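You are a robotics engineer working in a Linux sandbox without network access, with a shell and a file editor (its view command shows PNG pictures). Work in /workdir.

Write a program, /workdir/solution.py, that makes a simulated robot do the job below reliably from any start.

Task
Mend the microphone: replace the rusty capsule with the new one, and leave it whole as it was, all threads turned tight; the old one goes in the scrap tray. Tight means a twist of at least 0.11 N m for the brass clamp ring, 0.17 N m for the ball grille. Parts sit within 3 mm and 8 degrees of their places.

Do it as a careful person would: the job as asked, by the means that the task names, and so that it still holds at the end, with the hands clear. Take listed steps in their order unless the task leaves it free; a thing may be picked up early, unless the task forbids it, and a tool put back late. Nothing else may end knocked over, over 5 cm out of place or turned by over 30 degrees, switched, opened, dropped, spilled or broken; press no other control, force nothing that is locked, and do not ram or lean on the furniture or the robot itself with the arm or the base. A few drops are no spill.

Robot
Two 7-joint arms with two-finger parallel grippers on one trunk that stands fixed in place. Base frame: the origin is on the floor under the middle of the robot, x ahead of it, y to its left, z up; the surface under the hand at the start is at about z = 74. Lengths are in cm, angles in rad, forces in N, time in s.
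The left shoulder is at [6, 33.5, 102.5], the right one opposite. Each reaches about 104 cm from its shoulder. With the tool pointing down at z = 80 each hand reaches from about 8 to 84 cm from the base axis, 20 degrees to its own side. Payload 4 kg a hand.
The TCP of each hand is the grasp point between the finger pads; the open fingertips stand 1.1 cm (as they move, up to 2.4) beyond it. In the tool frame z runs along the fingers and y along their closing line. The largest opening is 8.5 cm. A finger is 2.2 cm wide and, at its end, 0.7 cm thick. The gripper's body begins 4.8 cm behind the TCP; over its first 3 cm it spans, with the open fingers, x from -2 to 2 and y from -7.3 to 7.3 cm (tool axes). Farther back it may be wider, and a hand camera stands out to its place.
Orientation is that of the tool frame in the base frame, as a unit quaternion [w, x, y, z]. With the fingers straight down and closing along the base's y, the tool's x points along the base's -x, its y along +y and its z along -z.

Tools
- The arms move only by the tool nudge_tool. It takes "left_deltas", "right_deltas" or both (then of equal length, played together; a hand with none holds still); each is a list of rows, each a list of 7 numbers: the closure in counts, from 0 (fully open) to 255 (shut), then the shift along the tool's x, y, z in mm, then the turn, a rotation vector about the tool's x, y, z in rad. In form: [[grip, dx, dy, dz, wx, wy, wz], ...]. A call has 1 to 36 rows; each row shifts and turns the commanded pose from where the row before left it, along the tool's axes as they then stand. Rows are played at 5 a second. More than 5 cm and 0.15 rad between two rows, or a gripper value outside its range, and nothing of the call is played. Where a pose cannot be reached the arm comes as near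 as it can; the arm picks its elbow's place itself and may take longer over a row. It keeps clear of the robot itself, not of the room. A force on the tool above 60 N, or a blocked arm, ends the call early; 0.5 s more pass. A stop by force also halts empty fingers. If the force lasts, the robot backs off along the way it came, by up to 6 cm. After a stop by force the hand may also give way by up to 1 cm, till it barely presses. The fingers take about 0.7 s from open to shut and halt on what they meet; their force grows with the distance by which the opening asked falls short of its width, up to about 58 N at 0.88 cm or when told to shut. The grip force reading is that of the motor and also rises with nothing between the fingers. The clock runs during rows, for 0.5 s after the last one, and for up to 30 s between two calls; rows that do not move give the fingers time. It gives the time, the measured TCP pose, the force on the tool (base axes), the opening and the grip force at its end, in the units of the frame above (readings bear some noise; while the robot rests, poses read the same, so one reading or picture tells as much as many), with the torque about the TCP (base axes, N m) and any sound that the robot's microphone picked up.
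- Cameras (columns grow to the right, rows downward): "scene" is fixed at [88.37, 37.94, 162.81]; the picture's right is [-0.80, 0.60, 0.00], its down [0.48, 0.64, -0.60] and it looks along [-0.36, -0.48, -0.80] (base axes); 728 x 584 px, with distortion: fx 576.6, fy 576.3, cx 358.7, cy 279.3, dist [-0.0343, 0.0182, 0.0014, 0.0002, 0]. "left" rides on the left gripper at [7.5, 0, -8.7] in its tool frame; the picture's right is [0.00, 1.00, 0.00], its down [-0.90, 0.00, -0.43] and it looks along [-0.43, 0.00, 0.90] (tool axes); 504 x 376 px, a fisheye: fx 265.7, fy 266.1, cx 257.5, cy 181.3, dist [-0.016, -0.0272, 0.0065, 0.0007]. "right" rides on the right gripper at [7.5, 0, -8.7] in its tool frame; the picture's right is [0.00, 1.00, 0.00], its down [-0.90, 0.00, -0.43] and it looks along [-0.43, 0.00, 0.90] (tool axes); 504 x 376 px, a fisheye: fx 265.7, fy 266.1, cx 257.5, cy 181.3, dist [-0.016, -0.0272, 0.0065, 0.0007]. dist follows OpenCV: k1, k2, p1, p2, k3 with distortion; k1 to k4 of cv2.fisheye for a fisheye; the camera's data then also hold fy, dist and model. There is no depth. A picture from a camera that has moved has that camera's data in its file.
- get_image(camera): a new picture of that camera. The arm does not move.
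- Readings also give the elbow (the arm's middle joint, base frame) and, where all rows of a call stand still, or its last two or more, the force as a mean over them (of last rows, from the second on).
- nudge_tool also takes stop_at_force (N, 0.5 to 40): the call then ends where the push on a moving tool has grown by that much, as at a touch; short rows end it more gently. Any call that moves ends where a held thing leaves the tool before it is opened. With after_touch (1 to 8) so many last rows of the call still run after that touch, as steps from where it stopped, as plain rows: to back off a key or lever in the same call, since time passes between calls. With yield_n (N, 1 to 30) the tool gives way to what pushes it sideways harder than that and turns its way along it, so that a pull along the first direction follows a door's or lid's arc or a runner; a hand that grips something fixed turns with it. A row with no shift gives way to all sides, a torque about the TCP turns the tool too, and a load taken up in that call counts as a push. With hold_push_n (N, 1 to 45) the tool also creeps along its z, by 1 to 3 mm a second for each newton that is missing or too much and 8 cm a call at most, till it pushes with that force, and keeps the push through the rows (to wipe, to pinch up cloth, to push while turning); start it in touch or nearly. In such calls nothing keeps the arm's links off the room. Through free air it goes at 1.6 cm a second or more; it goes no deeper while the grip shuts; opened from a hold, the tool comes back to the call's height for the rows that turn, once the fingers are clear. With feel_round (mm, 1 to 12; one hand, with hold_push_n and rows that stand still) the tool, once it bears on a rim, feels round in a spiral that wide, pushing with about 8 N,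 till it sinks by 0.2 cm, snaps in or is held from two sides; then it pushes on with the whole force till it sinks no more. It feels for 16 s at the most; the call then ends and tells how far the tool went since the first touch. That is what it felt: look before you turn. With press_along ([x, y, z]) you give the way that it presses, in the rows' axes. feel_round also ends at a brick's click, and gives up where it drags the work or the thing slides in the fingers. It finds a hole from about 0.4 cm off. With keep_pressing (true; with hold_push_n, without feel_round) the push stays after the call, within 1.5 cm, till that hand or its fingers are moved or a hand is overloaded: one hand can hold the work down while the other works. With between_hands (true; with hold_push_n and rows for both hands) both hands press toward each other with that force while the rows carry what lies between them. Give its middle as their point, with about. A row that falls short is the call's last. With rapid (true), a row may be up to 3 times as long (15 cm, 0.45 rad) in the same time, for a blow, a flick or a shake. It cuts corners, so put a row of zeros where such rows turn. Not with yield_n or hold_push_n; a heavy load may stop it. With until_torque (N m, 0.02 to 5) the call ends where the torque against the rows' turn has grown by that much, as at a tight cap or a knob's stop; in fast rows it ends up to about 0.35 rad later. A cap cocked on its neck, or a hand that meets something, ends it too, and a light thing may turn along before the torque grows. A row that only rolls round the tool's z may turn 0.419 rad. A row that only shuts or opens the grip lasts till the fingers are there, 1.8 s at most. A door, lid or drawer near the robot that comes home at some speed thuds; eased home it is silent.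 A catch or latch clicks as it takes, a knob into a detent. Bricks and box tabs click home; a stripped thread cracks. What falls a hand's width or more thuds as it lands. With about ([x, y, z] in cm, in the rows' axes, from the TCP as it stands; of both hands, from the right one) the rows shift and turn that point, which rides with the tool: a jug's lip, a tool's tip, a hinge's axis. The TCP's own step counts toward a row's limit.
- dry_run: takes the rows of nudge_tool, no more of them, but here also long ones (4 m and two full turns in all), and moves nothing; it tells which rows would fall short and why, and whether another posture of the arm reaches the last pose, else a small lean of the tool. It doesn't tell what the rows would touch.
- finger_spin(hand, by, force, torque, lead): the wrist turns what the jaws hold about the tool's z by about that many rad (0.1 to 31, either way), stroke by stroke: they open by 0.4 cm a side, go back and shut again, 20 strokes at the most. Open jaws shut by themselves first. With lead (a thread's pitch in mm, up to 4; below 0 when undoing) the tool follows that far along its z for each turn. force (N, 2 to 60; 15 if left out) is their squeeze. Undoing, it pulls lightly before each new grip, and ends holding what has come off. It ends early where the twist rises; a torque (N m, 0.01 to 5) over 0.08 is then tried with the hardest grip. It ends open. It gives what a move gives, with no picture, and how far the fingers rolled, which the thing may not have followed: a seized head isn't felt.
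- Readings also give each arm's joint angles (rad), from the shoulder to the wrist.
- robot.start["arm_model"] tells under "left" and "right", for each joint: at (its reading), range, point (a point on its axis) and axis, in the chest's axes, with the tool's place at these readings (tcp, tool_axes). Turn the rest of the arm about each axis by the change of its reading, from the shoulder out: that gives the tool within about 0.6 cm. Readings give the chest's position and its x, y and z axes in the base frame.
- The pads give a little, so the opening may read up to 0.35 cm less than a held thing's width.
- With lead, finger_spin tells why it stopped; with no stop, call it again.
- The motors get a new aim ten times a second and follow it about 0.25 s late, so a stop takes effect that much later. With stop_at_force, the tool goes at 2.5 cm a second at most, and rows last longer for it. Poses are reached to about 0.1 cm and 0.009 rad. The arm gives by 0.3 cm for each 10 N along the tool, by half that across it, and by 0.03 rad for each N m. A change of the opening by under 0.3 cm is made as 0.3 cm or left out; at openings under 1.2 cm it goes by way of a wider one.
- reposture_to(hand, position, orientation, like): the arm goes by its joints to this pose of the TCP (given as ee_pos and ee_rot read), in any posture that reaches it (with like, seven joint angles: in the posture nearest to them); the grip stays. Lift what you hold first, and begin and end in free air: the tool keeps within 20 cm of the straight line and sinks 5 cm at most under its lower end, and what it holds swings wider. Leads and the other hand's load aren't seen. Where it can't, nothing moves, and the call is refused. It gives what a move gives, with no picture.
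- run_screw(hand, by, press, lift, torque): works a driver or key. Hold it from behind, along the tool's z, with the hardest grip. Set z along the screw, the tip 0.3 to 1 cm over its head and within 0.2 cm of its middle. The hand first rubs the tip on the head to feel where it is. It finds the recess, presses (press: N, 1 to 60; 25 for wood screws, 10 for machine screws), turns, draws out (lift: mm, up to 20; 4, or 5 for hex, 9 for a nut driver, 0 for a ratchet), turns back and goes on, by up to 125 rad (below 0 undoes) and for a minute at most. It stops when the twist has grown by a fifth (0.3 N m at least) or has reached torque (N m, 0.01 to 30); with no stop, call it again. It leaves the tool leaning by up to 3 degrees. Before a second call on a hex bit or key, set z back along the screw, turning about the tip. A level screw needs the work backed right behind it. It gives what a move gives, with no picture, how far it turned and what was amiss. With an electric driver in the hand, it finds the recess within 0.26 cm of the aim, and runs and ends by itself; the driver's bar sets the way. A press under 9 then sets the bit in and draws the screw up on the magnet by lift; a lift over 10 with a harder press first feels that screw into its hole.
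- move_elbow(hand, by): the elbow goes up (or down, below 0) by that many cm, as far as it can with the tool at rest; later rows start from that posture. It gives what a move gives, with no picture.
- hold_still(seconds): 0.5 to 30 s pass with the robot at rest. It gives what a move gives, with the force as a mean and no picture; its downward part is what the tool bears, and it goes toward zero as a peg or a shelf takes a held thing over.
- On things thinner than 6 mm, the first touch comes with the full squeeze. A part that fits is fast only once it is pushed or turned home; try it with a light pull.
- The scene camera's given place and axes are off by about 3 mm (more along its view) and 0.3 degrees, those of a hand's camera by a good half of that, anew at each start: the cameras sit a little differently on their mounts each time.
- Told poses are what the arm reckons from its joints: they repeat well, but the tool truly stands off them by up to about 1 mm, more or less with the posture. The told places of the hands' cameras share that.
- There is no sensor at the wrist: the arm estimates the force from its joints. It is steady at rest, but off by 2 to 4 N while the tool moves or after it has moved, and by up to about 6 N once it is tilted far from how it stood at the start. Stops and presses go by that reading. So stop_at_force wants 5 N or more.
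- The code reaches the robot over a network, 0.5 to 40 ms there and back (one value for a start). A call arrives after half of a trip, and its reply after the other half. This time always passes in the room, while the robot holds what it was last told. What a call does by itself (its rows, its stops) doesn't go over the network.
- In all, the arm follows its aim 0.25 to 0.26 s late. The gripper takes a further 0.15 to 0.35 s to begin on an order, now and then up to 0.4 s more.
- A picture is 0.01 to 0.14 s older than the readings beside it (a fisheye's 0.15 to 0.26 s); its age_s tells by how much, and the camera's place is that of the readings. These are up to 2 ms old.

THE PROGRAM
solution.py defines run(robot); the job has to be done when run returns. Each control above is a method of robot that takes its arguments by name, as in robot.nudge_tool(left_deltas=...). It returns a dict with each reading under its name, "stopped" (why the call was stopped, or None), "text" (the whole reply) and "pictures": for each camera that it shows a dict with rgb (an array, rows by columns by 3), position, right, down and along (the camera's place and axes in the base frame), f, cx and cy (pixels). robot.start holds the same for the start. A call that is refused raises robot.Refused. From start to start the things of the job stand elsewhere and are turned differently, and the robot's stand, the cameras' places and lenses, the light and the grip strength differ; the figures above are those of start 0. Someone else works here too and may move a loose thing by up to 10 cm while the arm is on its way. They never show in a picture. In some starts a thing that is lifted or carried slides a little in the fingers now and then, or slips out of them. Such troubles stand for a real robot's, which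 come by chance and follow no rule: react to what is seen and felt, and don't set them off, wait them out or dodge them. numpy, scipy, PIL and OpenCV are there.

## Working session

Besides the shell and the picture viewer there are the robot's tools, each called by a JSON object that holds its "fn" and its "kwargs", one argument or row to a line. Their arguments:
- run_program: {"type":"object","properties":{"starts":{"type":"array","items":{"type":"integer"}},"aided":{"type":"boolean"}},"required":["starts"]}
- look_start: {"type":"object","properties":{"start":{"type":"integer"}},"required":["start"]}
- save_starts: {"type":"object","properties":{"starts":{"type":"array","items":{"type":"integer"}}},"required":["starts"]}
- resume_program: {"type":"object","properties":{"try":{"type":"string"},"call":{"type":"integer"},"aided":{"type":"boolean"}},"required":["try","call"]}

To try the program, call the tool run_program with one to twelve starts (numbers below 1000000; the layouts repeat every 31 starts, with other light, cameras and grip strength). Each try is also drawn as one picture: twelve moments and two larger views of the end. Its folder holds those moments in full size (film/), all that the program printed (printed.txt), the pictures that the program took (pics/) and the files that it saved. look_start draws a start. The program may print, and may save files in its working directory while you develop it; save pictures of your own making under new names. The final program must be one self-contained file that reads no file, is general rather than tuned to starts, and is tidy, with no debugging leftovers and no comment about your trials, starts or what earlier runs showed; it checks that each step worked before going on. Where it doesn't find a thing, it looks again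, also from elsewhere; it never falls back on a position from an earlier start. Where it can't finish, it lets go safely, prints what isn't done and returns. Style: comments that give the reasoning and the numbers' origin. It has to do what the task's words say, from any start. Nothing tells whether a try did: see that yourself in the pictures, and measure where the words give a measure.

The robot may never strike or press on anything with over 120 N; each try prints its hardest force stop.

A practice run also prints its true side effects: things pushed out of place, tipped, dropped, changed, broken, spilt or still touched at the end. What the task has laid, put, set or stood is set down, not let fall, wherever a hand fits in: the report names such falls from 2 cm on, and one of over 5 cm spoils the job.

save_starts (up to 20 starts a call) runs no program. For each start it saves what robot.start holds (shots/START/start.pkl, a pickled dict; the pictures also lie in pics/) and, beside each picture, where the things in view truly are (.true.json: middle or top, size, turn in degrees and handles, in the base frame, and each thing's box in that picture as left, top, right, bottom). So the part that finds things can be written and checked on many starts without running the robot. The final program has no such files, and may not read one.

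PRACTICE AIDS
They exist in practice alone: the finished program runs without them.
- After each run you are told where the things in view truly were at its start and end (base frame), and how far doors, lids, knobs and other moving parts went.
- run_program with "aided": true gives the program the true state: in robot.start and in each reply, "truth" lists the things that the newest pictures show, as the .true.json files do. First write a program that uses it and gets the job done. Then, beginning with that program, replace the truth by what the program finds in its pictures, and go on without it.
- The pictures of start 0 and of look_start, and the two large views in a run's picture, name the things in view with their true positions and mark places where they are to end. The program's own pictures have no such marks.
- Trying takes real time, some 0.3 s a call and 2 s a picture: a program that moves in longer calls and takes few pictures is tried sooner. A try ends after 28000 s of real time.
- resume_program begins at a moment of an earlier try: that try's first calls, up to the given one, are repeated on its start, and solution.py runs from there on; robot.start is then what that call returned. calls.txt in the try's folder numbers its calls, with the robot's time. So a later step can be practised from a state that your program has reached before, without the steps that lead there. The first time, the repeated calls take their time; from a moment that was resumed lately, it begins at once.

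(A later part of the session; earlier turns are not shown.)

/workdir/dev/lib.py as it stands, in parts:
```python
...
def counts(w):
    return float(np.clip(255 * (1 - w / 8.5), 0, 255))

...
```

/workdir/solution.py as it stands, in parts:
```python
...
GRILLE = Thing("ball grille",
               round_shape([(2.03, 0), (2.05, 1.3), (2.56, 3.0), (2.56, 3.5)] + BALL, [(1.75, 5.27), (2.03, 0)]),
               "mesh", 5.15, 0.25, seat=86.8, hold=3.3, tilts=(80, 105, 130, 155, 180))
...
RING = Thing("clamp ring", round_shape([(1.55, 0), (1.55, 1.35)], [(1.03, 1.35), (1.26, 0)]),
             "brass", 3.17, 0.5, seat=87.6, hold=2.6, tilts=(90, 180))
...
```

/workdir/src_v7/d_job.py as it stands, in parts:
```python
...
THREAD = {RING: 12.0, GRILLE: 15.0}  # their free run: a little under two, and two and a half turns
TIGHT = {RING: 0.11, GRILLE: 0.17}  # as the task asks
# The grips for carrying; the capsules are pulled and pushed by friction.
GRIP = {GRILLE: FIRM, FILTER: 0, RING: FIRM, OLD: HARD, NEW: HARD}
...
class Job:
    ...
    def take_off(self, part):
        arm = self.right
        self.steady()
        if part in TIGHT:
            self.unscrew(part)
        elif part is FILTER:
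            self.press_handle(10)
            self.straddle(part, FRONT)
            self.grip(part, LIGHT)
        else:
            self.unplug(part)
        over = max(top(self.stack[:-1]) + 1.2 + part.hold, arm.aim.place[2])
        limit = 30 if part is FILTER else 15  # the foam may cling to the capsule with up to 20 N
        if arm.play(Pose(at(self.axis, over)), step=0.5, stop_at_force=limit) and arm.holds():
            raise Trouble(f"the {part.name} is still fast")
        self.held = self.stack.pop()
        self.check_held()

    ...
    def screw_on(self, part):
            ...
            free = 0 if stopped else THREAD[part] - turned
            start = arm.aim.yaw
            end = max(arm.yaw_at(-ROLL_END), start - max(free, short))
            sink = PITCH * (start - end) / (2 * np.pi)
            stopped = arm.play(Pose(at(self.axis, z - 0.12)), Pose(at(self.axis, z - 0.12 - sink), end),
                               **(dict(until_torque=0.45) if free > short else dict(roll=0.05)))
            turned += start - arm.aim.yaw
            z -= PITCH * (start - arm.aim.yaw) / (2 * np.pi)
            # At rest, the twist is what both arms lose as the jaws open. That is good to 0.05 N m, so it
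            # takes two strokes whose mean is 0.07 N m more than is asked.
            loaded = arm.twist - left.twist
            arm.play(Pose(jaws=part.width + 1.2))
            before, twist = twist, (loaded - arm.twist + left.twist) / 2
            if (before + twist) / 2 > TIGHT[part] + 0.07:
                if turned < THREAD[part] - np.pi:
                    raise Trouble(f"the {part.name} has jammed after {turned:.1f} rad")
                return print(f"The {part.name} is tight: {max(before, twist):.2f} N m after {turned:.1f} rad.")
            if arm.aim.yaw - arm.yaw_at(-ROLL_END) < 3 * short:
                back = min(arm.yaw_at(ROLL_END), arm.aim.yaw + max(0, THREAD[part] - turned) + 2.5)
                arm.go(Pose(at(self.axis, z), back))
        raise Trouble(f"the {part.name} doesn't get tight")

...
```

{"fn": "run_program", "kwargs": {
  "starts": [297,298,299,300,301,302,303,304,305,306,307,308]
}}

```text
start 297: the program ran to its end; ended at 458 s after 222 calls; force stops 0; side effects: none; picture: runs/047_start297/film.png
truly, at the start (base frame, cm): new capsule middle [57.1, -10.9, 76.7], turned 87.0 degrees; ball grille middle [59.0, 6.0, 89.7], turned 90.0 degrees; scrap tray top [58.6, 28.0, 74.4], turned 120.0 degrees; microphone leaflet middle [37.3, 17.2, 87.3], turned 86.0 degrees; microphone handle middle [59.0, 6.0, 82.0], turned 90.0 degrees; capsule block middle [57.1, -10.9, 74.9], turned 87.0 degrees; service stand middle [59.0, 6.0, 76.8], turned 90.0 degrees
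truly, at the end (base frame, cm): new capsule middle [59.0, 6.0, 89.3], turned 87.0 degrees; ball grille middle [59.0, 6.0, 89.7], turned 11.0 degrees; rusty capsule middle [56.3, 27.1, 75.5], turned 123.0 degrees; scrap tray top [58.5, 27.9, 74.4], turned 120.0 degrees; microphone handle middle [59.0, 6.0, 82.0], turned 91.0 degrees; capsule block middle [57.1, -10.9, 74.9], turned 87.0 degrees; service stand middle [59.0, 6.0, 76.8], turned 90.0 degrees; microphone leaflet middle [37.3, 17.2, 87.3], turned 86.0 degrees; scrap tray middle [58.5, 27.9, 75.2], turned 120.0 degrees
The clamp ring is tight: 0.56 N m after 12.8 rad.
The ball grille is tight: 0.34 N m after 15.8 rad.
The microphone is mended.

start 298: the program ran to its end; ended at 462 s after 216 calls; force stops 0; side effects: none; picture: runs/047_start298/film.png
truly, at the start (base frame, cm): new capsule middle [66.4, -29.1, 76.7], turned 71.0 degrees; ball grille middle [69.0, -9.0, 89.7], turned 90.0 degrees; scrap tray top [67.2, 12.5, 74.4], turned 110.0 degrees; microphone leaflet middle [46.2, -10.0, 87.3], turned 82.0 degrees; microphone handle middle [69.0, -9.0, 82.0], turned 90.0 degrees; scrap tray middle [67.2, 12.5, 75.2], turned 110.0 degrees
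truly, at the end (base frame, cm): new capsule middle [69.1, -9.0, 89.3], turned 72.0 degrees; ball grille middle [69.1, -9.0, 89.7], turned 39.0 degrees; rusty capsule middle [67.2, 12.6, 76.2], turned 91.0 degrees; scrap tray top [67.2, 12.5, 74.4], turned 110.0 degrees; microphone handle middle [69.1, -9.0, 82.0], turned 90.0 degrees; service stand middle [69.1, -9.0, 76.8], turned 90.0 degrees; capsule block middle [66.4, -29.1, 74.9], turned 71.0 degrees; microphone leaflet middle [46.2, -10.0, 87.3], turned 82.0 degrees; scrap tray middle [67.2, 12.5, 75.2], turned 110.0 degrees
The clamp ring is tight: 0.38 N m after 12.9 rad.
The ball grille is tight: 0.40 N m after 15.8 rad.
The microphone is mended.

start 299: the program ran to its end; ended at 450 s after 219 calls; force stops 0; side effects: none; picture: runs/047_start299/film.png
truly, at the start (base frame, cm): new capsule middle [72.5, -26.1, 76.7], turned 56.0 degrees; ball grille middle [69.0, -14.0, 89.7], turned 90.0 degrees; scrap tray top [63.6, 2.4, 74.4], turned 84.0 degrees; microphone leaflet middle [45.7, -16.5, 87.3], turned 94.0 degrees; microphone handle middle [69.0, -14.0, 82.0], turned 90.0 degrees; scrap tray middle [63.6, 2.4, 75.2], turned 84.0 degrees; capsule block middle [72.5, -26.1, 74.9], turned 56.0 degrees
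truly, at the end (base frame, cm): new capsule middle [69.0, -14.0, 89.3], turned 54.0 degrees; ball grille middle [69.0, -14.0, 89.7], turned 35.0 degrees; rusty capsule middle [63.5, 2.4, 76.2], turned 96.0 degrees; scrap tray top [63.6, 2.4, 74.4], turned 84.0 degrees; microphone handle middle [69.0, -14.0, 82.0], turned 90.0 degrees; capsule block middle [72.5, -26.1, 74.9], turned 56.0 degrees; service stand middle [69.0, -14.0, 76.8], turned 90.0 degrees; microphone leaflet middle [45.7, -16.5, 87.3], turned 94.0 degrees; scrap tray middle [63.6, 2.4, 75.2], turned 84.0 degrees
The clamp ring is tight: 0.40 N m after 12.8 rad.
The ball grille is tight: 0.33 N m after 15.8 rad.
The microphone is mended.

start 300: the program ran to its end; ended at 467 s after 219 calls; force stops 0; side effects: none; picture: runs/047_start300/film.png
truly, at the start (base frame, cm): new capsule middle [62.3, -10.7, 76.7], turned 70.0 degrees; ball grille middle [64.0, 6.0, 89.7], turned 90.0 degrees; scrap tray top [64.4, 29.5, 74.4], turned 77.0 degrees; microphone leaflet middle [40.6, 9.0, 87.3], turned 80.0 degrees; capsule block middle [62.3, -10.7, 74.9], turned 70.0 degrees; microphone handle middle [64.0, 6.0, 82.0], turned 90.0 degrees; service stand middle [64.0, 6.0, 76.8], turned 90.0 degrees
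truly, at the end (base frame, cm): new capsule middle [64.0, 6.0, 89.3], turned 72.0 degrees; ball grille middle [64.0, 6.0, 89.7], turned 36.0 degrees; rusty capsule middle [61.7, 28.0, 75.5], turned 133.0 degrees; scrap tray top [64.4, 29.5, 74.4], turned 77.0 degrees; microphone handle middle [64.0, 6.0, 82.0], turned 91.0 degrees; capsule block middle [62.4, -10.8, 74.9], turned 70.0 degrees; service stand middle [64.0, 6.0, 76.8], turned 90.0 degrees; microphone leaflet middle [40.6, 9.0, 87.3], turned 80.0 degrees; scrap tray middle [64.4, 29.5, 75.2], turned 77.0 degrees
The clamp ring is tight: 0.43 N m after 12.8 rad.
The ball grille is tight: 0.33 N m after 15.6 rad.
The microphone is mended.

start 301: the program ran to its end; ended at 469 s after 226 calls; force stops 0; side effects: none; picture: runs/047_start301/film.png
truly, at the start (base frame, cm): new capsule middle [62.0, -18.9, 76.7], turned 55.0 degrees; ball grille middle [64.0, 1.0, 89.7], turned 90.0 degrees; scrap tray top [69.1, 20.1, 74.4], turned 76.0 degrees; microphone leaflet middle [38.8, 8.4, 87.3], turned 93.0 degrees; microphone handle middle [64.0, 1.0, 82.0], turned 90.0 degrees; capsule block middle [62.0, -18.9, 74.9], turned 55.0 degrees
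truly, at the end (base frame, cm): new capsule middle [64.0, 1.1, 89.3], turned 47.0 degrees; ball grille middle [64.0, 1.1, 89.7], turned 33.0 degrees; rusty capsule middle [66.1, 19.1, 75.5], turned 141.0 degrees; scrap tray top [69.0, 20.1, 74.4], turned 76.0 degrees; microphone handle middle [64.0, 1.1, 82.0], turned 89.0 degrees; service stand middle [64.0, 1.1, 76.8], turned 90.0 degrees; capsule block middle [61.9, -18.9, 74.9], turned 55.0 degrees; microphone leaflet middle [38.8, 8.4, 87.3], turned 93.0 degrees; scrap tray middle [69.0, 20.1, 75.2], turned 76.0 degrees
The clamp ring is tight: 0.43 N m after 12.8 rad.
The ball grille is tight: 0.34 N m after 15.6 rad.
The microphone is mended.

start 302: the program ran to its end; ended at 468 s after 239 calls; force stops 0; side effects: none; picture: runs/047_start302/film.png
truly, at the start (base frame, cm): new capsule middle [68.8, -27.1, 76.7], turned 109.0 degrees; ball grille middle [64.0, -14.0, 89.7], turned 90.0 degrees; scrap tray top [65.6, 3.2, 74.4], turned 75.0 degrees; microphone leaflet middle [40.3, -20.2, 87.3], turned 92.0 degrees; microphone handle middle [64.0, -14.0, 82.0], turned 90.0 degrees; capsule block middle [68.8, -27.1, 74.9], turned 109.0 degrees; service stand middle [64.0, -14.0, 76.8], turned 90.0 degrees
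truly, at the end (base frame, cm): new capsule middle [64.1, -14.0, 89.3], turned 107.0 degrees; ball grille middle [64.1, -14.0, 89.7], turned -56.0 degrees; rusty capsule middle [65.4, 3.4, 76.2], turned 90.0 degrees; scrap tray top [65.6, 3.3, 74.4], turned 75.0 degrees; microphone handle middle [64.1, -14.0, 82.0], turned 89.0 degrees; capsule block middle [68.7, -27.1, 74.9], turned 109.0 degrees; service stand middle [64.1, -14.0, 76.8], turned 90.0 degrees; microphone leaflet middle [40.3, -20.2, 87.3], turned 92.0 degrees; scrap tray middle [65.6, 3.3, 75.2], turned 75.0 degrees
The clamp ring is tight: 0.43 N m after 12.9 rad.
The ball grille is tight: 0.30 N m after 15.8 rad.
The microphone is mended.

start 303: the program ran to its end; ended at 459 s after 232 calls; force stops 0; side effects: none; picture: runs/047_start303/film.png
truly, at the start (base frame, cm): new capsule middle [73.3, -26.0, 76.7], turned 62.0 degrees; ball grille middle [69.0, -9.0, 89.7], turned 90.0 degrees; scrap tray top [70.8, 7.1, 74.4], turned 98.0 degrees; microphone leaflet middle [48.6, -21.1, 87.3], turned 87.0 degrees
truly, at the end (base frame, cm): new capsule middle [69.0, -9.1, 89.3], turned 62.0 degrees; ball grille middle [69.0, -9.1, 89.7], turned 30.0 degrees; rusty capsule middle [70.7, 7.3, 76.2], turned 91.0 degrees; scrap tray top [70.8, 7.1, 74.4], turned 98.0 degrees; microphone handle middle [69.0, -9.1, 82.0], turned 90.0 degrees; microphone leaflet middle [48.6, -21.1, 87.3], turned 87.0 degrees; capsule block middle [73.2, -26.1, 74.9], turned 62.0 degrees; service stand middle [69.0, -9.0, 76.8], turned 90.0 degrees; scrap tray middle [70.8, 7.1, 75.2], turned 98.0 degrees
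The clamp ring is tight: 0.42 N m after 12.9 rad.
The ball grille is tight: 0.28 N m after 15.9 rad.
The microphone is mended.

start 304: the program ran to its end; ended at 459 s after 230 calls; force stops 0; side effects: none; picture: runs/047_start304/film.png
truly, at the start (base frame, cm): new capsule middle [63.6, -6.3, 76.7], turned 84.0 degrees; ball grille middle [59.0, 6.0, 89.7], turned 90.0 degrees; scrap tray top [52.2, 25.6, 74.4], turned 95.0 degrees; microphone leaflet middle [33.0, -7.0, 87.3], turned 89.0 degrees; microphone handle middle [59.0, 6.0, 82.0], turned 90.0 degrees; scrap tray middle [52.2, 25.6, 75.2], turned 95.0 degrees; capsule block middle [63.6, -6.3, 74.9], turned 84.0 degrees; service stand middle [59.0, 6.0, 76.8], turned 90.0 degrees
truly, at the end (base frame, cm): new capsule middle [59.0, 6.0, 89.3], turned 82.0 degrees; ball grille middle [59.0, 6.0, 89.7], turned 11.0 degrees; rusty capsule middle [51.8, 25.6, 76.2], turned 92.0 degrees; scrap tray top [52.2, 25.7, 74.4], turned 95.0 degrees; microphone handle middle [59.0, 6.0, 82.0], turned 90.0 degrees; capsule block middle [63.6, -6.3, 74.9], turned 84.0 degrees; service stand middle [59.0, 6.0, 76.8], turned 90.0 degrees; microphone leaflet middle [33.0, -7.0, 87.3], turned 89.0 degrees; scrap tray middle [52.2, 25.7, 75.2], turned 95.0 degrees
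The clamp ring is tight: 0.18 N m after 12.6 rad.
The ball grille is tight: 0.38 N m after 15.8 rad.
The microphone is mended.

start 305: the program ran to its end; ended at 465 s after 233 calls; force stops 0; side effects: none; picture: runs/047_start305/film.png
truly, at the start (base frame, cm): new capsule middle [60.1, -16.7, 76.7], turned 81.0 degrees; ball grille middle [59.0, 1.0, 89.7], turned 90.0 degrees; scrap tray top [63.6, 17.9, 74.4], turned 115.0 degrees; microphone leaflet middle [37.8, 10.2, 87.3], turned 97.0 degrees; microphone handle middle [59.0, 1.0, 82.0], turned 90.0 degrees; capsule block middle [60.1, -16.7, 74.9], turned 81.0 degrees; scrap tray middle [63.6, 17.9, 75.2], turned 115.0 degrees; service stand middle [59.0, 1.0, 76.8], turned 90.0 degrees
truly, at the end (base frame, cm): new capsule middle [59.0, 1.0, 89.3], turned 77.0 degrees; ball grille middle [59.0, 1.0, 89.7], turned 0.0 degrees; rusty capsule middle [63.4, 18.0, 76.2], turned 91.0 degrees; scrap tray top [63.6, 17.9, 74.4], turned 115.0 degrees; microphone handle middle [59.0, 1.0, 82.0], turned 89.0 degrees; capsule block middle [60.1, -16.7, 74.9], turned 81.0 degrees; service stand middle [59.0, 1.0, 76.8], turned 90.0 degrees; microphone leaflet middle [37.8, 10.2, 87.3], turned 97.0 degrees; scrap tray middle [63.6, 17.9, 75.2], turned 115.0 degrees
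The clamp ring is tight: 0.21 N m after 12.6 rad.
The ball grille is tight: 0.29 N m after 15.8 rad.
The microphone is mended.

start 306: the program ran to its end; ended at 476 s after 237 calls; force stops 0; side effects: none; picture: runs/047_start306/film.png
truly, at the start (base frame, cm): new capsule middle [57.5, -28.4, 76.7], turned 68.0 degrees; ball grille middle [59.0, -9.0, 89.7], turned 90.0 degrees; scrap tray top [59.9, 7.9, 74.4], turned 78.0 degrees; microphone leaflet middle [40.6, -6.8, 87.3], turned 90.0 degrees; microphone handle middle [59.0, -9.0, 82.0], turned 90.0 degrees; scrap tray middle [59.9, 7.9, 75.2], turned 78.0 degrees
truly, at the end (base frame, cm): new capsule middle [59.0, -9.0, 89.3], turned 70.0 degrees; ball grille middle [59.0, -9.0, 89.7], turned -60.0 degrees; rusty capsule middle [59.6, 8.0, 76.2], turned 92.0 degrees; scrap tray top [59.9, 8.0, 74.4], turned 78.0 degrees; microphone handle middle [59.0, -9.0, 82.0], turned 89.0 degrees; service stand middle [59.0, -9.0, 76.8], turned 90.0 degrees; capsule block middle [57.5, -28.4, 74.9], turned 68.0 degrees; microphone leaflet middle [40.6, -6.8, 87.3], turned 90.0 degrees; scrap tray middle [59.9, 8.0, 75.2], turned 78.0 degrees
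The clamp ring is tight: 0.41 N m after 12.9 rad.
The ball grille is tight: 0.34 N m after 15.6 rad.
The microphone is mended.

start 307: the program ran to its end; ended at 457 s after 226 calls; force stops 0; side effects: none; picture: runs/047_start307/film.png
truly, at the start (base frame, cm): new capsule middle [60.9, -21.5, 76.7], turned 72.0 degrees; ball grille middle [64.0, -4.0, 89.7], turned 90.0 degrees; scrap tray top [68.6, 12.6, 74.4], turned 72.0 degrees; microphone leaflet middle [43.9, -2.9, 87.3], turned 94.0 degrees
truly, at the end (base frame, cm): new capsule middle [64.0, -4.0, 89.3], turned 74.0 degrees; ball grille middle [64.0, -4.0, 89.7], turned 7.0 degrees; rusty capsule middle [68.3, 12.9, 76.2], turned 105.0 degrees; scrap tray top [68.6, 12.7, 74.4], turned 72.0 degrees; microphone handle middle [64.0, -4.0, 82.0], turned 91.0 degrees; capsule block middle [60.9, -21.5, 74.9], turned 72.0 degrees; service stand middle [64.0, -4.0, 76.8], turned 90.0 degrees; microphone leaflet middle [43.9, -2.9, 87.3], turned 94.0 degrees; scrap tray middle [68.6, 12.7, 75.2], turned 72.0 degrees
The clamp ring is tight: 0.33 N m after 12.9 rad.
The ball grille is tight: 0.45 N m after 15.8 rad.
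The microphone is mended.

start 308: the program ran to its end; ended at 456 s after 230 calls; force stops 0; side effects: none; picture: runs/047_start308/film.png
truly, at the start (base frame, cm): new capsule middle [69.7, -15.9, 76.7], turned 61.0 degrees; ball grille middle [64.0, -4.0, 89.7], turned 90.0 degrees; scrap tray top [65.7, 14.4, 74.4], turned 75.0 degrees; microphone leaflet middle [41.0, 9.3, 87.3], turned 94.0 degrees; microphone handle middle [64.0, -4.0, 82.0], turned 90.0 degrees; scrap tray middle [65.7, 14.4, 75.2], turned 75.0 degrees; service stand middle [64.0, -4.0, 76.8], turned 90.0 degrees; capsule block middle [69.7, -15.9, 74.9], turned 61.0 degrees
truly, at the end (base frame, cm): new capsule middle [64.1, -4.0, 89.3], turned 61.0 degrees; ball grille middle [64.1, -4.0, 89.7], turned 0.0 degrees; rusty capsule middle [65.5, 14.5, 76.2], turned 90.0 degrees; scrap tray top [65.8, 14.4, 74.4], turned 75.0 degrees; microphone handle middle [64.1, -4.0, 82.0], turned 89.0 degrees; capsule block middle [69.7, -16.0, 74.9], turned 61.0 degrees; service stand middle [64.1, -4.0, 76.8], turned 90.0 degrees; microphone leaflet middle [41.0, 9.3, 87.3], turned 94.0 degrees; scrap tray middle [65.8, 14.4, 75.2], turned 75.0 degrees
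The clamp ring is tight: 0.39 N m after 12.9 rad.
The ball grille is tight: 0.46 N m after 15.8 rad.
The microphone is mended.
```

```bash
cd /workdir; ls runs/047_start304 runs/047_start304/film; sed -n 1,5p runs/047_start304/calls.txt | cut -c1-300; grep -n "" runs/047_start304/calls.txt | sed -n 120,165p | cut -c1-220
```

```text
runs/047_start304:
calls.txt
film
film.png
pics
printed.txt
solution.py

runs/047_start304/film:
00_0s.png
01_25s.png
02_41s.png
03_68s.png
04_96s.png
05_128s.png
06_157s.png
07_202s.png
08_254s.png
09_319s.png
10_377s.png
11_459s.png
1 8.2 s reposture_to
2 9.9 s reposture_to
3 13.3 s nudge_tool
4 14.4 s nudge_tool
5 14.8 s get_image
120:120 249.4 s nudge_tool
121:121 250.3 s nudge_tool
122:122 251.7 s nudge_tool
123:123 254.4 s nudge_tool
124:124 254.7 s get_image
125:125 256.4 s nudge_tool
126:126 256.7 s get_image
127:127 259.1 s nudge_tool
128:128 260.8 s nudge_tool
129:129 263.4 s nudge_tool
130:130 265.2 s nudge_tool
131:131 266.1 s nudge_tool
132:132 270.4 s nudge_tool
133:133 270.7 s get_image
134:134 271.6 s nudge_tool
135:135 275.6 s nudge_tool
136:136 277.1 s nudge_tool
137:137 278.4 s nudge_tool
138:138 284.0 s nudge_tool
139:139 285.1 s nudge_tool
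140:140 290.7 s nudge_tool
141:141 291.8 s nudge_tool
142:142 297.7 s nudge_tool
143:143 298.8 s nudge_tool
144:144 303.1 s nudge_tool
145:145 304.4 s nudge_tool
146:146 307.1 s nudge_tool
147:147 308.2 s nudge_tool
148:148 310.5 s nudge_tool
149:149 311.8 s nudge_tool
150:150 312.9 s nudge_tool
151:151 314.2 s nudge_tool
152:152 315.6 s nudge_tool
153:153 316.7 s nudge_tool
154:154 317.8 s nudge_tool
155:155 319.1 s nudge_tool
156:156 320.2 s nudge_tool
157:157 321.5 s nudge_tool
158:158 322.8 s nudge_tool
159:159 324.3 s nudge_tool
160:160 326.7 s nudge_tool
161:161 327.0 s get_image
162:162 328.6 s nudge_tool
163:163 328.9 s get_image
164:164 331.5 s nudge_tool
165:165 332.6 s nudge_tool
```

View /workdir/runs/047_start304/film.png

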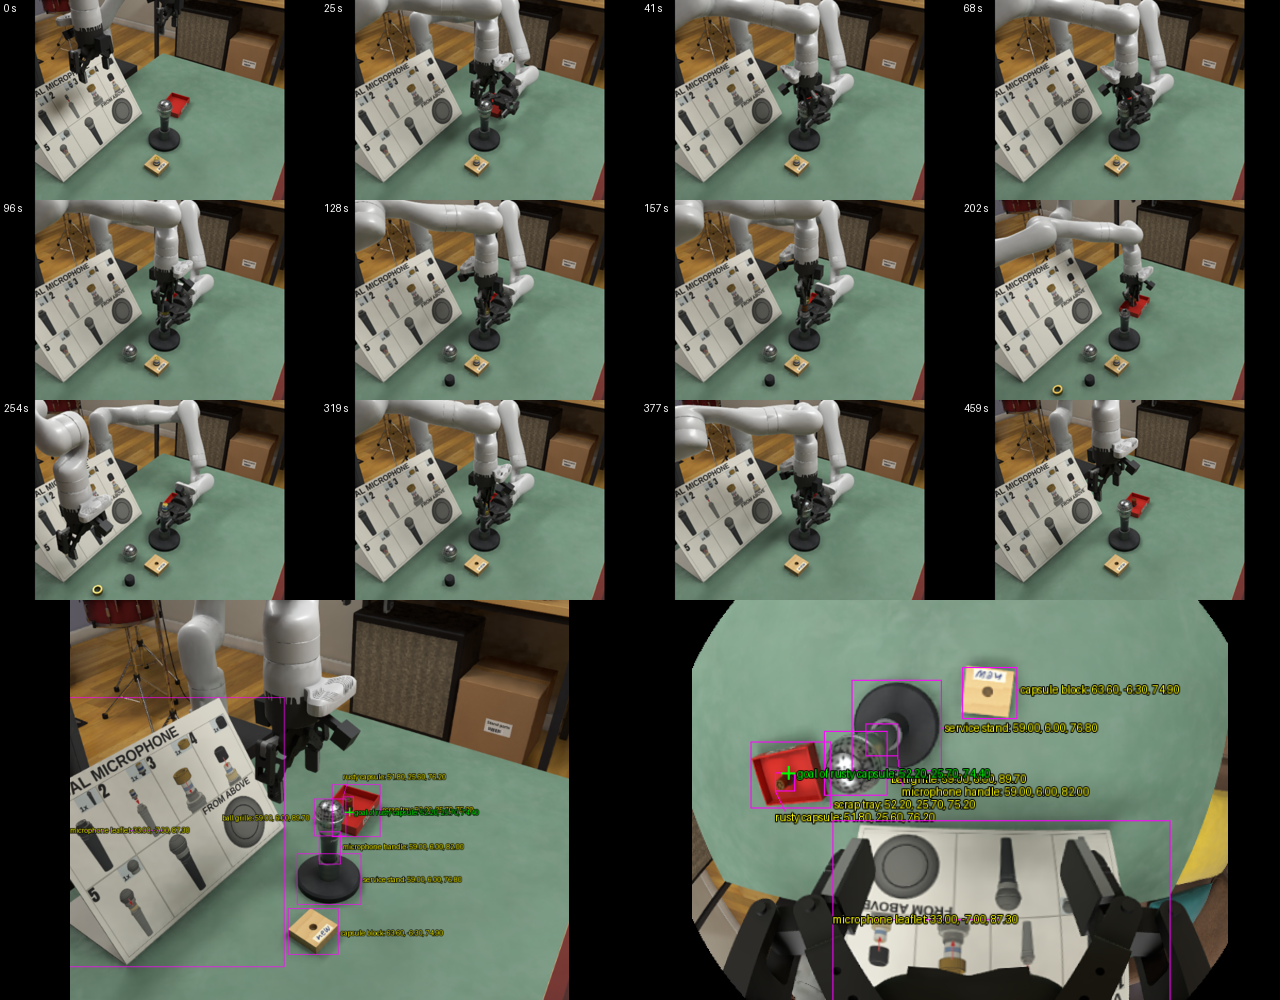

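```bash
cd /workdir; grep -h "is tight" runs/04[2-7]*/printed.txt | awk '{print $3, $6, $10}' | sort -k1,1 -k3,3n | awk '{k=$1" "$3; a[k]=a[k]" "$2} END{for(k in a) print k":"a[k]}' | sort; grep "screw_on:ring" runs/046_start288/log.txt | cut -c1-230 | tail -22
```

```text
grille 15.6: 0.31 0.33 0.34 0.34 0.34 0.34 0.34 0.37 0.41
grille 15.8: 0.25 0.27 0.29 0.29 0.29 0.30 0.30 0.30 0.31 0.32 0.33 0.33 0.33 0.34 0.34 0.34 0.34 0.35 0.35 0.35 0.38 0.40 0.43 0.45 0.45 0.46
grille 15.9: 0.28 0.28 0.40 0.49
grille 16.1: 0.46 0.62
ring 12.5: 0.25 0.26
ring 12.6: 0.18 0.18 0.20 0.21 0.21 0.21 0.21 0.22 0.23 0.23 0.23 0.24 0.24 0.25 0.26 0.27 0.28 0.29 0.30 0.30 0.36
ring 12.8: 0.24 0.25 0.27 0.29 0.29 0.34 0.35 0.37 0.40 0.40 0.42 0.43 0.43 0.45 0.46 0.48 0.48 0.50 0.53 0.56
ring 12.9: 0.33 0.38 0.39 0.39 0.41 0.42 0.43
#494 t=985.0 (6) mount:ring/screw_on:ring/grip:ring R p=[68.95,-14.09,90.57] j7=2.44 f=[1.7,-0.7,-1.0] tz=0.0 w=3.15 ff=36.3 Lz=83.37 Lfz=1.6 Ltz=-0.05 TRUTH R[69.0,-14.0,88.4]y-22t1 H[69.0,-14.0,82.0]y89t1
#495 t=991.4 (32) mount:ring/screw_on:ring R p=[69.0,-14.13,90.48] j7=-2.50 f=[0.4,-0.4,2.0] tz=0.13 w=3.15 ff=36.0 Lz=83.36 Lfz=2.3 Ltz=-0.08 TRUTH R[69.0,-14.0,88.4]y35t0 H[69.0,-14.0,82.0]y89t0
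#496 t=992.5 (4) mount:ring/screw_on:ring R p=[68.94,-14.1,90.33] j7=-2.50 f=[-0.3,-0.3,-0.7] tz=0.14 w=4.35 ff=0.2 Lz=83.37 Lfz=1.6 Ltz=0.0
#497 t=996.6 (14) mount:ring/screw_on:ring R p=[68.96,-14.09,90.59] j7=1.02 f=[0.8,-0.8,-0.2] tz=0.04 w=4.35 ff=0.1 Lz=83.37 Lfz=1.8 Ltz=-0.01
#498 t=998.4 (8) mount:ring/screw_on:ring/grip:ring R p=[68.96,-14.1,90.61] j7=1.02 f=[1.0,-1.0,-0.2] tz=0.04 w=3.15 ff=36.1 Lz=83.37 Lfz=1.9 Ltz=-0.01
#499 t=1000.3 (9) mount:ring/screw_on:ring R p=[68.99,-14.07,90.58] j7=-0.17 f=[1.4,-1.6,2.4] tz=0.08 w=3.15 ff=36.0 Lz=83.37 Lfz=1.8 Ltz=-0.05 TRUTH R[69.0,-14.0,88.3]y-38t0
#500 t=1001.6 (4) mount:ring/screw_on:ring R p=[68.98,-14.05,90.34] j7=-0.17 f=[2.9,-0.6,-1.0] tz=0.07 w=4.35 ff=0.0 Lz=83.37 Lfz=1.9 Ltz=-0.04 TRUTH R[69.0,-14.0,88.3]y-38t1 H[69.0,-14.0,82.0]y89t1
#501 t=1003.5 (7) mount:ring/screw_on:ring/grip:ring R p=[68.99,-14.08,90.36] j7=-0.17 f=[3.0,-0.7,-1.1] tz=0.09 w=3.15 ff=35.8 Lz=83.37 Lfz=1.4 Ltz=-0.1
#502 t=1004.9 (6) mount:ring/screw_on:ring R p=[68.96,-14.06,90.36] j7=-0.31 f=[0.0,-2.1,-0.4] tz=0.06 w=3.15 ff=35.8 Lz=83.37 Lfz=1.1 Ltz=-0.08 TRUTH R[68.9,-14.0,88.3]y-46t1
#503 t=1006.0 (4) mount:ring/screw_on:ring R p=[68.96,-14.05,90.37] j7=-0.31 f=[0.8,-1.5,-1.0] tz=0.02 w=4.35 ff=0.1 Lz=83.37 Lfz=1.5 Ltz=0.01 TRUTH R[69.0,-14.0,88.3]y-46t1
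#504 t=1007.6 (6) mount:ring/screw_on:ring/grip:ring R p=[68.96,-14.08,90.39] j7=-0.31 f=[1.3,-1.8,-1.0] tz=0.01 w=3.15 ff=36.2 Lz=83.37 Lfz=1.2 Ltz=0.0
#505 t=1008.9 (6) mount:ring/screw_on:ring R p=[68.98,-14.04,90.39] j7=-0.45 f=[1.6,-1.4,0.7] tz=0.25 w=3.15 ff=36.0 Lz=83.37 Lfz=1.6 Ltz=-0.01 TRUTH R[69.0,-14.0,88.3]y-55t1
#506 t=1010.2 (5) mount:ring/screw_on:ring R p=[68.98,-14.04,90.39] j7=-0.45 f=[1.3,-1.4,0.6] tz=0.13 w=4.35 ff=0.0 Lz=83.37 Lfz=1.9 Ltz=0.07
#507 t=1012.1 (7) mount:ring/screw_on:ring/grip:ring R p=[68.97,-14.07,90.39] j7=-0.45 f=[1.3,-1.6,0.4] tz=0.15 w=3.15 ff=36.2 Lz=83.37 Lfz=2.1 Ltz=0.06
#508 t=1013.4 (6) mount:ring/screw_on:ring R p=[68.96,-14.08,90.39] j7=-0.59 f=[0.4,-0.8,-0.6] tz=0.19 w=3.15 ff=35.8 Lz=83.37 Lfz=1.8 Ltz=-0.09 TRUTH R[69.0,-14.0,88.3]y-63t1 H[69.0,-14.0,82.0]y88t1
#509 t=1014.5 (4) mount:ring/screw_on:ring R p=[68.97,-14.08,90.41] j7=-0.60 f=[0.5,-0.8,-0.6] tz=0.01 w=4.35 ff=0.0 Lz=83.37 Lfz=2.5 Ltz=0.06 TRUTH H[69.0,-14.0,82.0]y89t1
#510 t=1016.2 (6) mount:ring/screw_on:ring/grip:ring R p=[68.96,-14.09,90.41] j7=-0.60 f=[0.6,-0.8,-0.6] tz=-0.01 w=3.15 ff=36.3 Lz=83.37 Lfz=2.4 Ltz=0.09
#511 t=1017.5 (6) mount:ring/screw_on:ring R p=[68.96,-14.05,90.41] j7=-0.73 f=[0.5,-0.3,-0.5] tz=0.16 w=3.15 ff=36.2 Lz=83.37 Lfz=2.3 Ltz=-0.25 TRUTH R[69.0,-14.0,88.3]y-71t1 H[69.0,-14.0,82.0]y88t1
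#512 t=1018.8 (5) mount:ring/screw_on:ring R p=[68.97,-14.05,90.41] j7=-0.73 f=[1.2,0.0,-0.2] tz=-0.02 w=4.35 ff=0.1 Lz=83.37 Lfz=2.7 Ltz=-0.1 TRUTH H[69.0,-14.0,82.0]y89t1
#513 t=1020.7 (7) mount:ring/screw_on:ring/grip:ring R p=[68.95,-14.07,90.41] j7=-0.73 f=[1.2,0.0,-0.2] tz=-0.01 w=3.15 ff=36.1 Lz=83.37 Lfz=2.5 Ltz=-0.13 TRUTH R[69.0,-14.0,88.3]y-71t0 H[69.0,-14.0,82.0]y89t0
#514 t=1022.1 (6) mount:ring/screw_on:ring R p=[68.93,-14.06,90.4] j7=-0.86 f=[2.0,0.0,-0.5] tz=0.17 w=3.12 ff=35.7 Lz=83.37 Lfz=1.8 Ltz=-0.26 TRUTH R[68.9,-14.0,88.3]y-73t1 H[69.0,-14.0,82.0]y88t1
#515 t=1023.2 (4) mount:ring/screw_on:ring R p=[68.93,-14.05,90.41] j7=-0.87 f=[2.1,0.3,-0.6] tz=-0.01 w=4.35 ff=0.0 Lz=83.37 Lfz=1.6 Ltz=0.09 TRUTH R[69.0,-14.0,88.3]y-72t1 H[69.0,-14.0,82.0]y89t1
```

```bash
cd /workdir; grep -n "TIGHT" src/*.py dev/*.py | cut -c1-150; python3 - <<'E'
def sub(p, pairs):
    s=open(p).read()
    for a,b in pairs:
        assert s.count(a)>=1,(p,a,s.count(a)); s=s.replace(a,b)
    open(p,'w').write(s)
sub('src/d_job.py',[
('''TIGHT = {RING: 0.11, GRILLE: 0.17}  # as the task asks
''','''TIGHT = 0.24  # the task asks for 0.11 on the ring and 0.17 on the grille, and a twist is read to about 0.05
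'''),
('if part in TIGHT:','if part in THREAD:'),
('''            # At rest, the twist is what both arms lose as the jaws open. That is good to 0.05 N m, so it
            # takes two strokes whose mean is 0.07 N m more than is asked.
''','''            # At rest, the twist is what both arms lose as the jaws open; the mean of two strokes counts.
'''),
('> TIGHT[part] + 0.07:','> TIGHT:'),
])
E
./mk.sh; timeout 280 python3 dev/fake.py 2 2>&1 | tail -4; cp solution.py keep/sol_048.py; diff keep/sol_047.py solution.py
```

```text
src/d_job.py:18:TIGHT = {RING: 0.11, GRILLE: 0.17}  # as the task asks
src/d_job.py:470:        if part in TIGHT:
src/d_job.py:605:            if (before + twist) / 2 > TIGHT[part] + 0.07:
src/d_job.py:620:        if part in TIGHT:
The clamp ring is tight: 0.35 N m after 12.8 rad.
The ball grille is tight: 0.35 N m after 15.8 rad.
The microphone is mended.
ok 161 calls 28 pictures 357 s
477c477
< TIGHT = {RING: 0.11, GRILLE: 0.17}  # as the task asks
---
> TIGHT = 0.24  # the task asks for 0.11 on the ring and 0.17 on the grille, and a twist is read to about 0.05
929c929
<         if part in TIGHT:
---
>         if part in THREAD:
1059,1060c1059
<             # At rest, the twist is what both arms lose as the jaws open. That is good to 0.05 N m, so it
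<             # takes two strokes whose mean is 0.07 N m more than is asked.
---
>             # At rest, the twist is what both arms lose as the jaws open; the mean of two strokes counts.
1064c1063
<             if (before + twist) / 2 > TIGHT[part] + 0.07:
---
>             if (before + twist) / 2 > TIGHT:
1079c1078
<         if part in TIGHT:
---
>         if part in THREAD:
```

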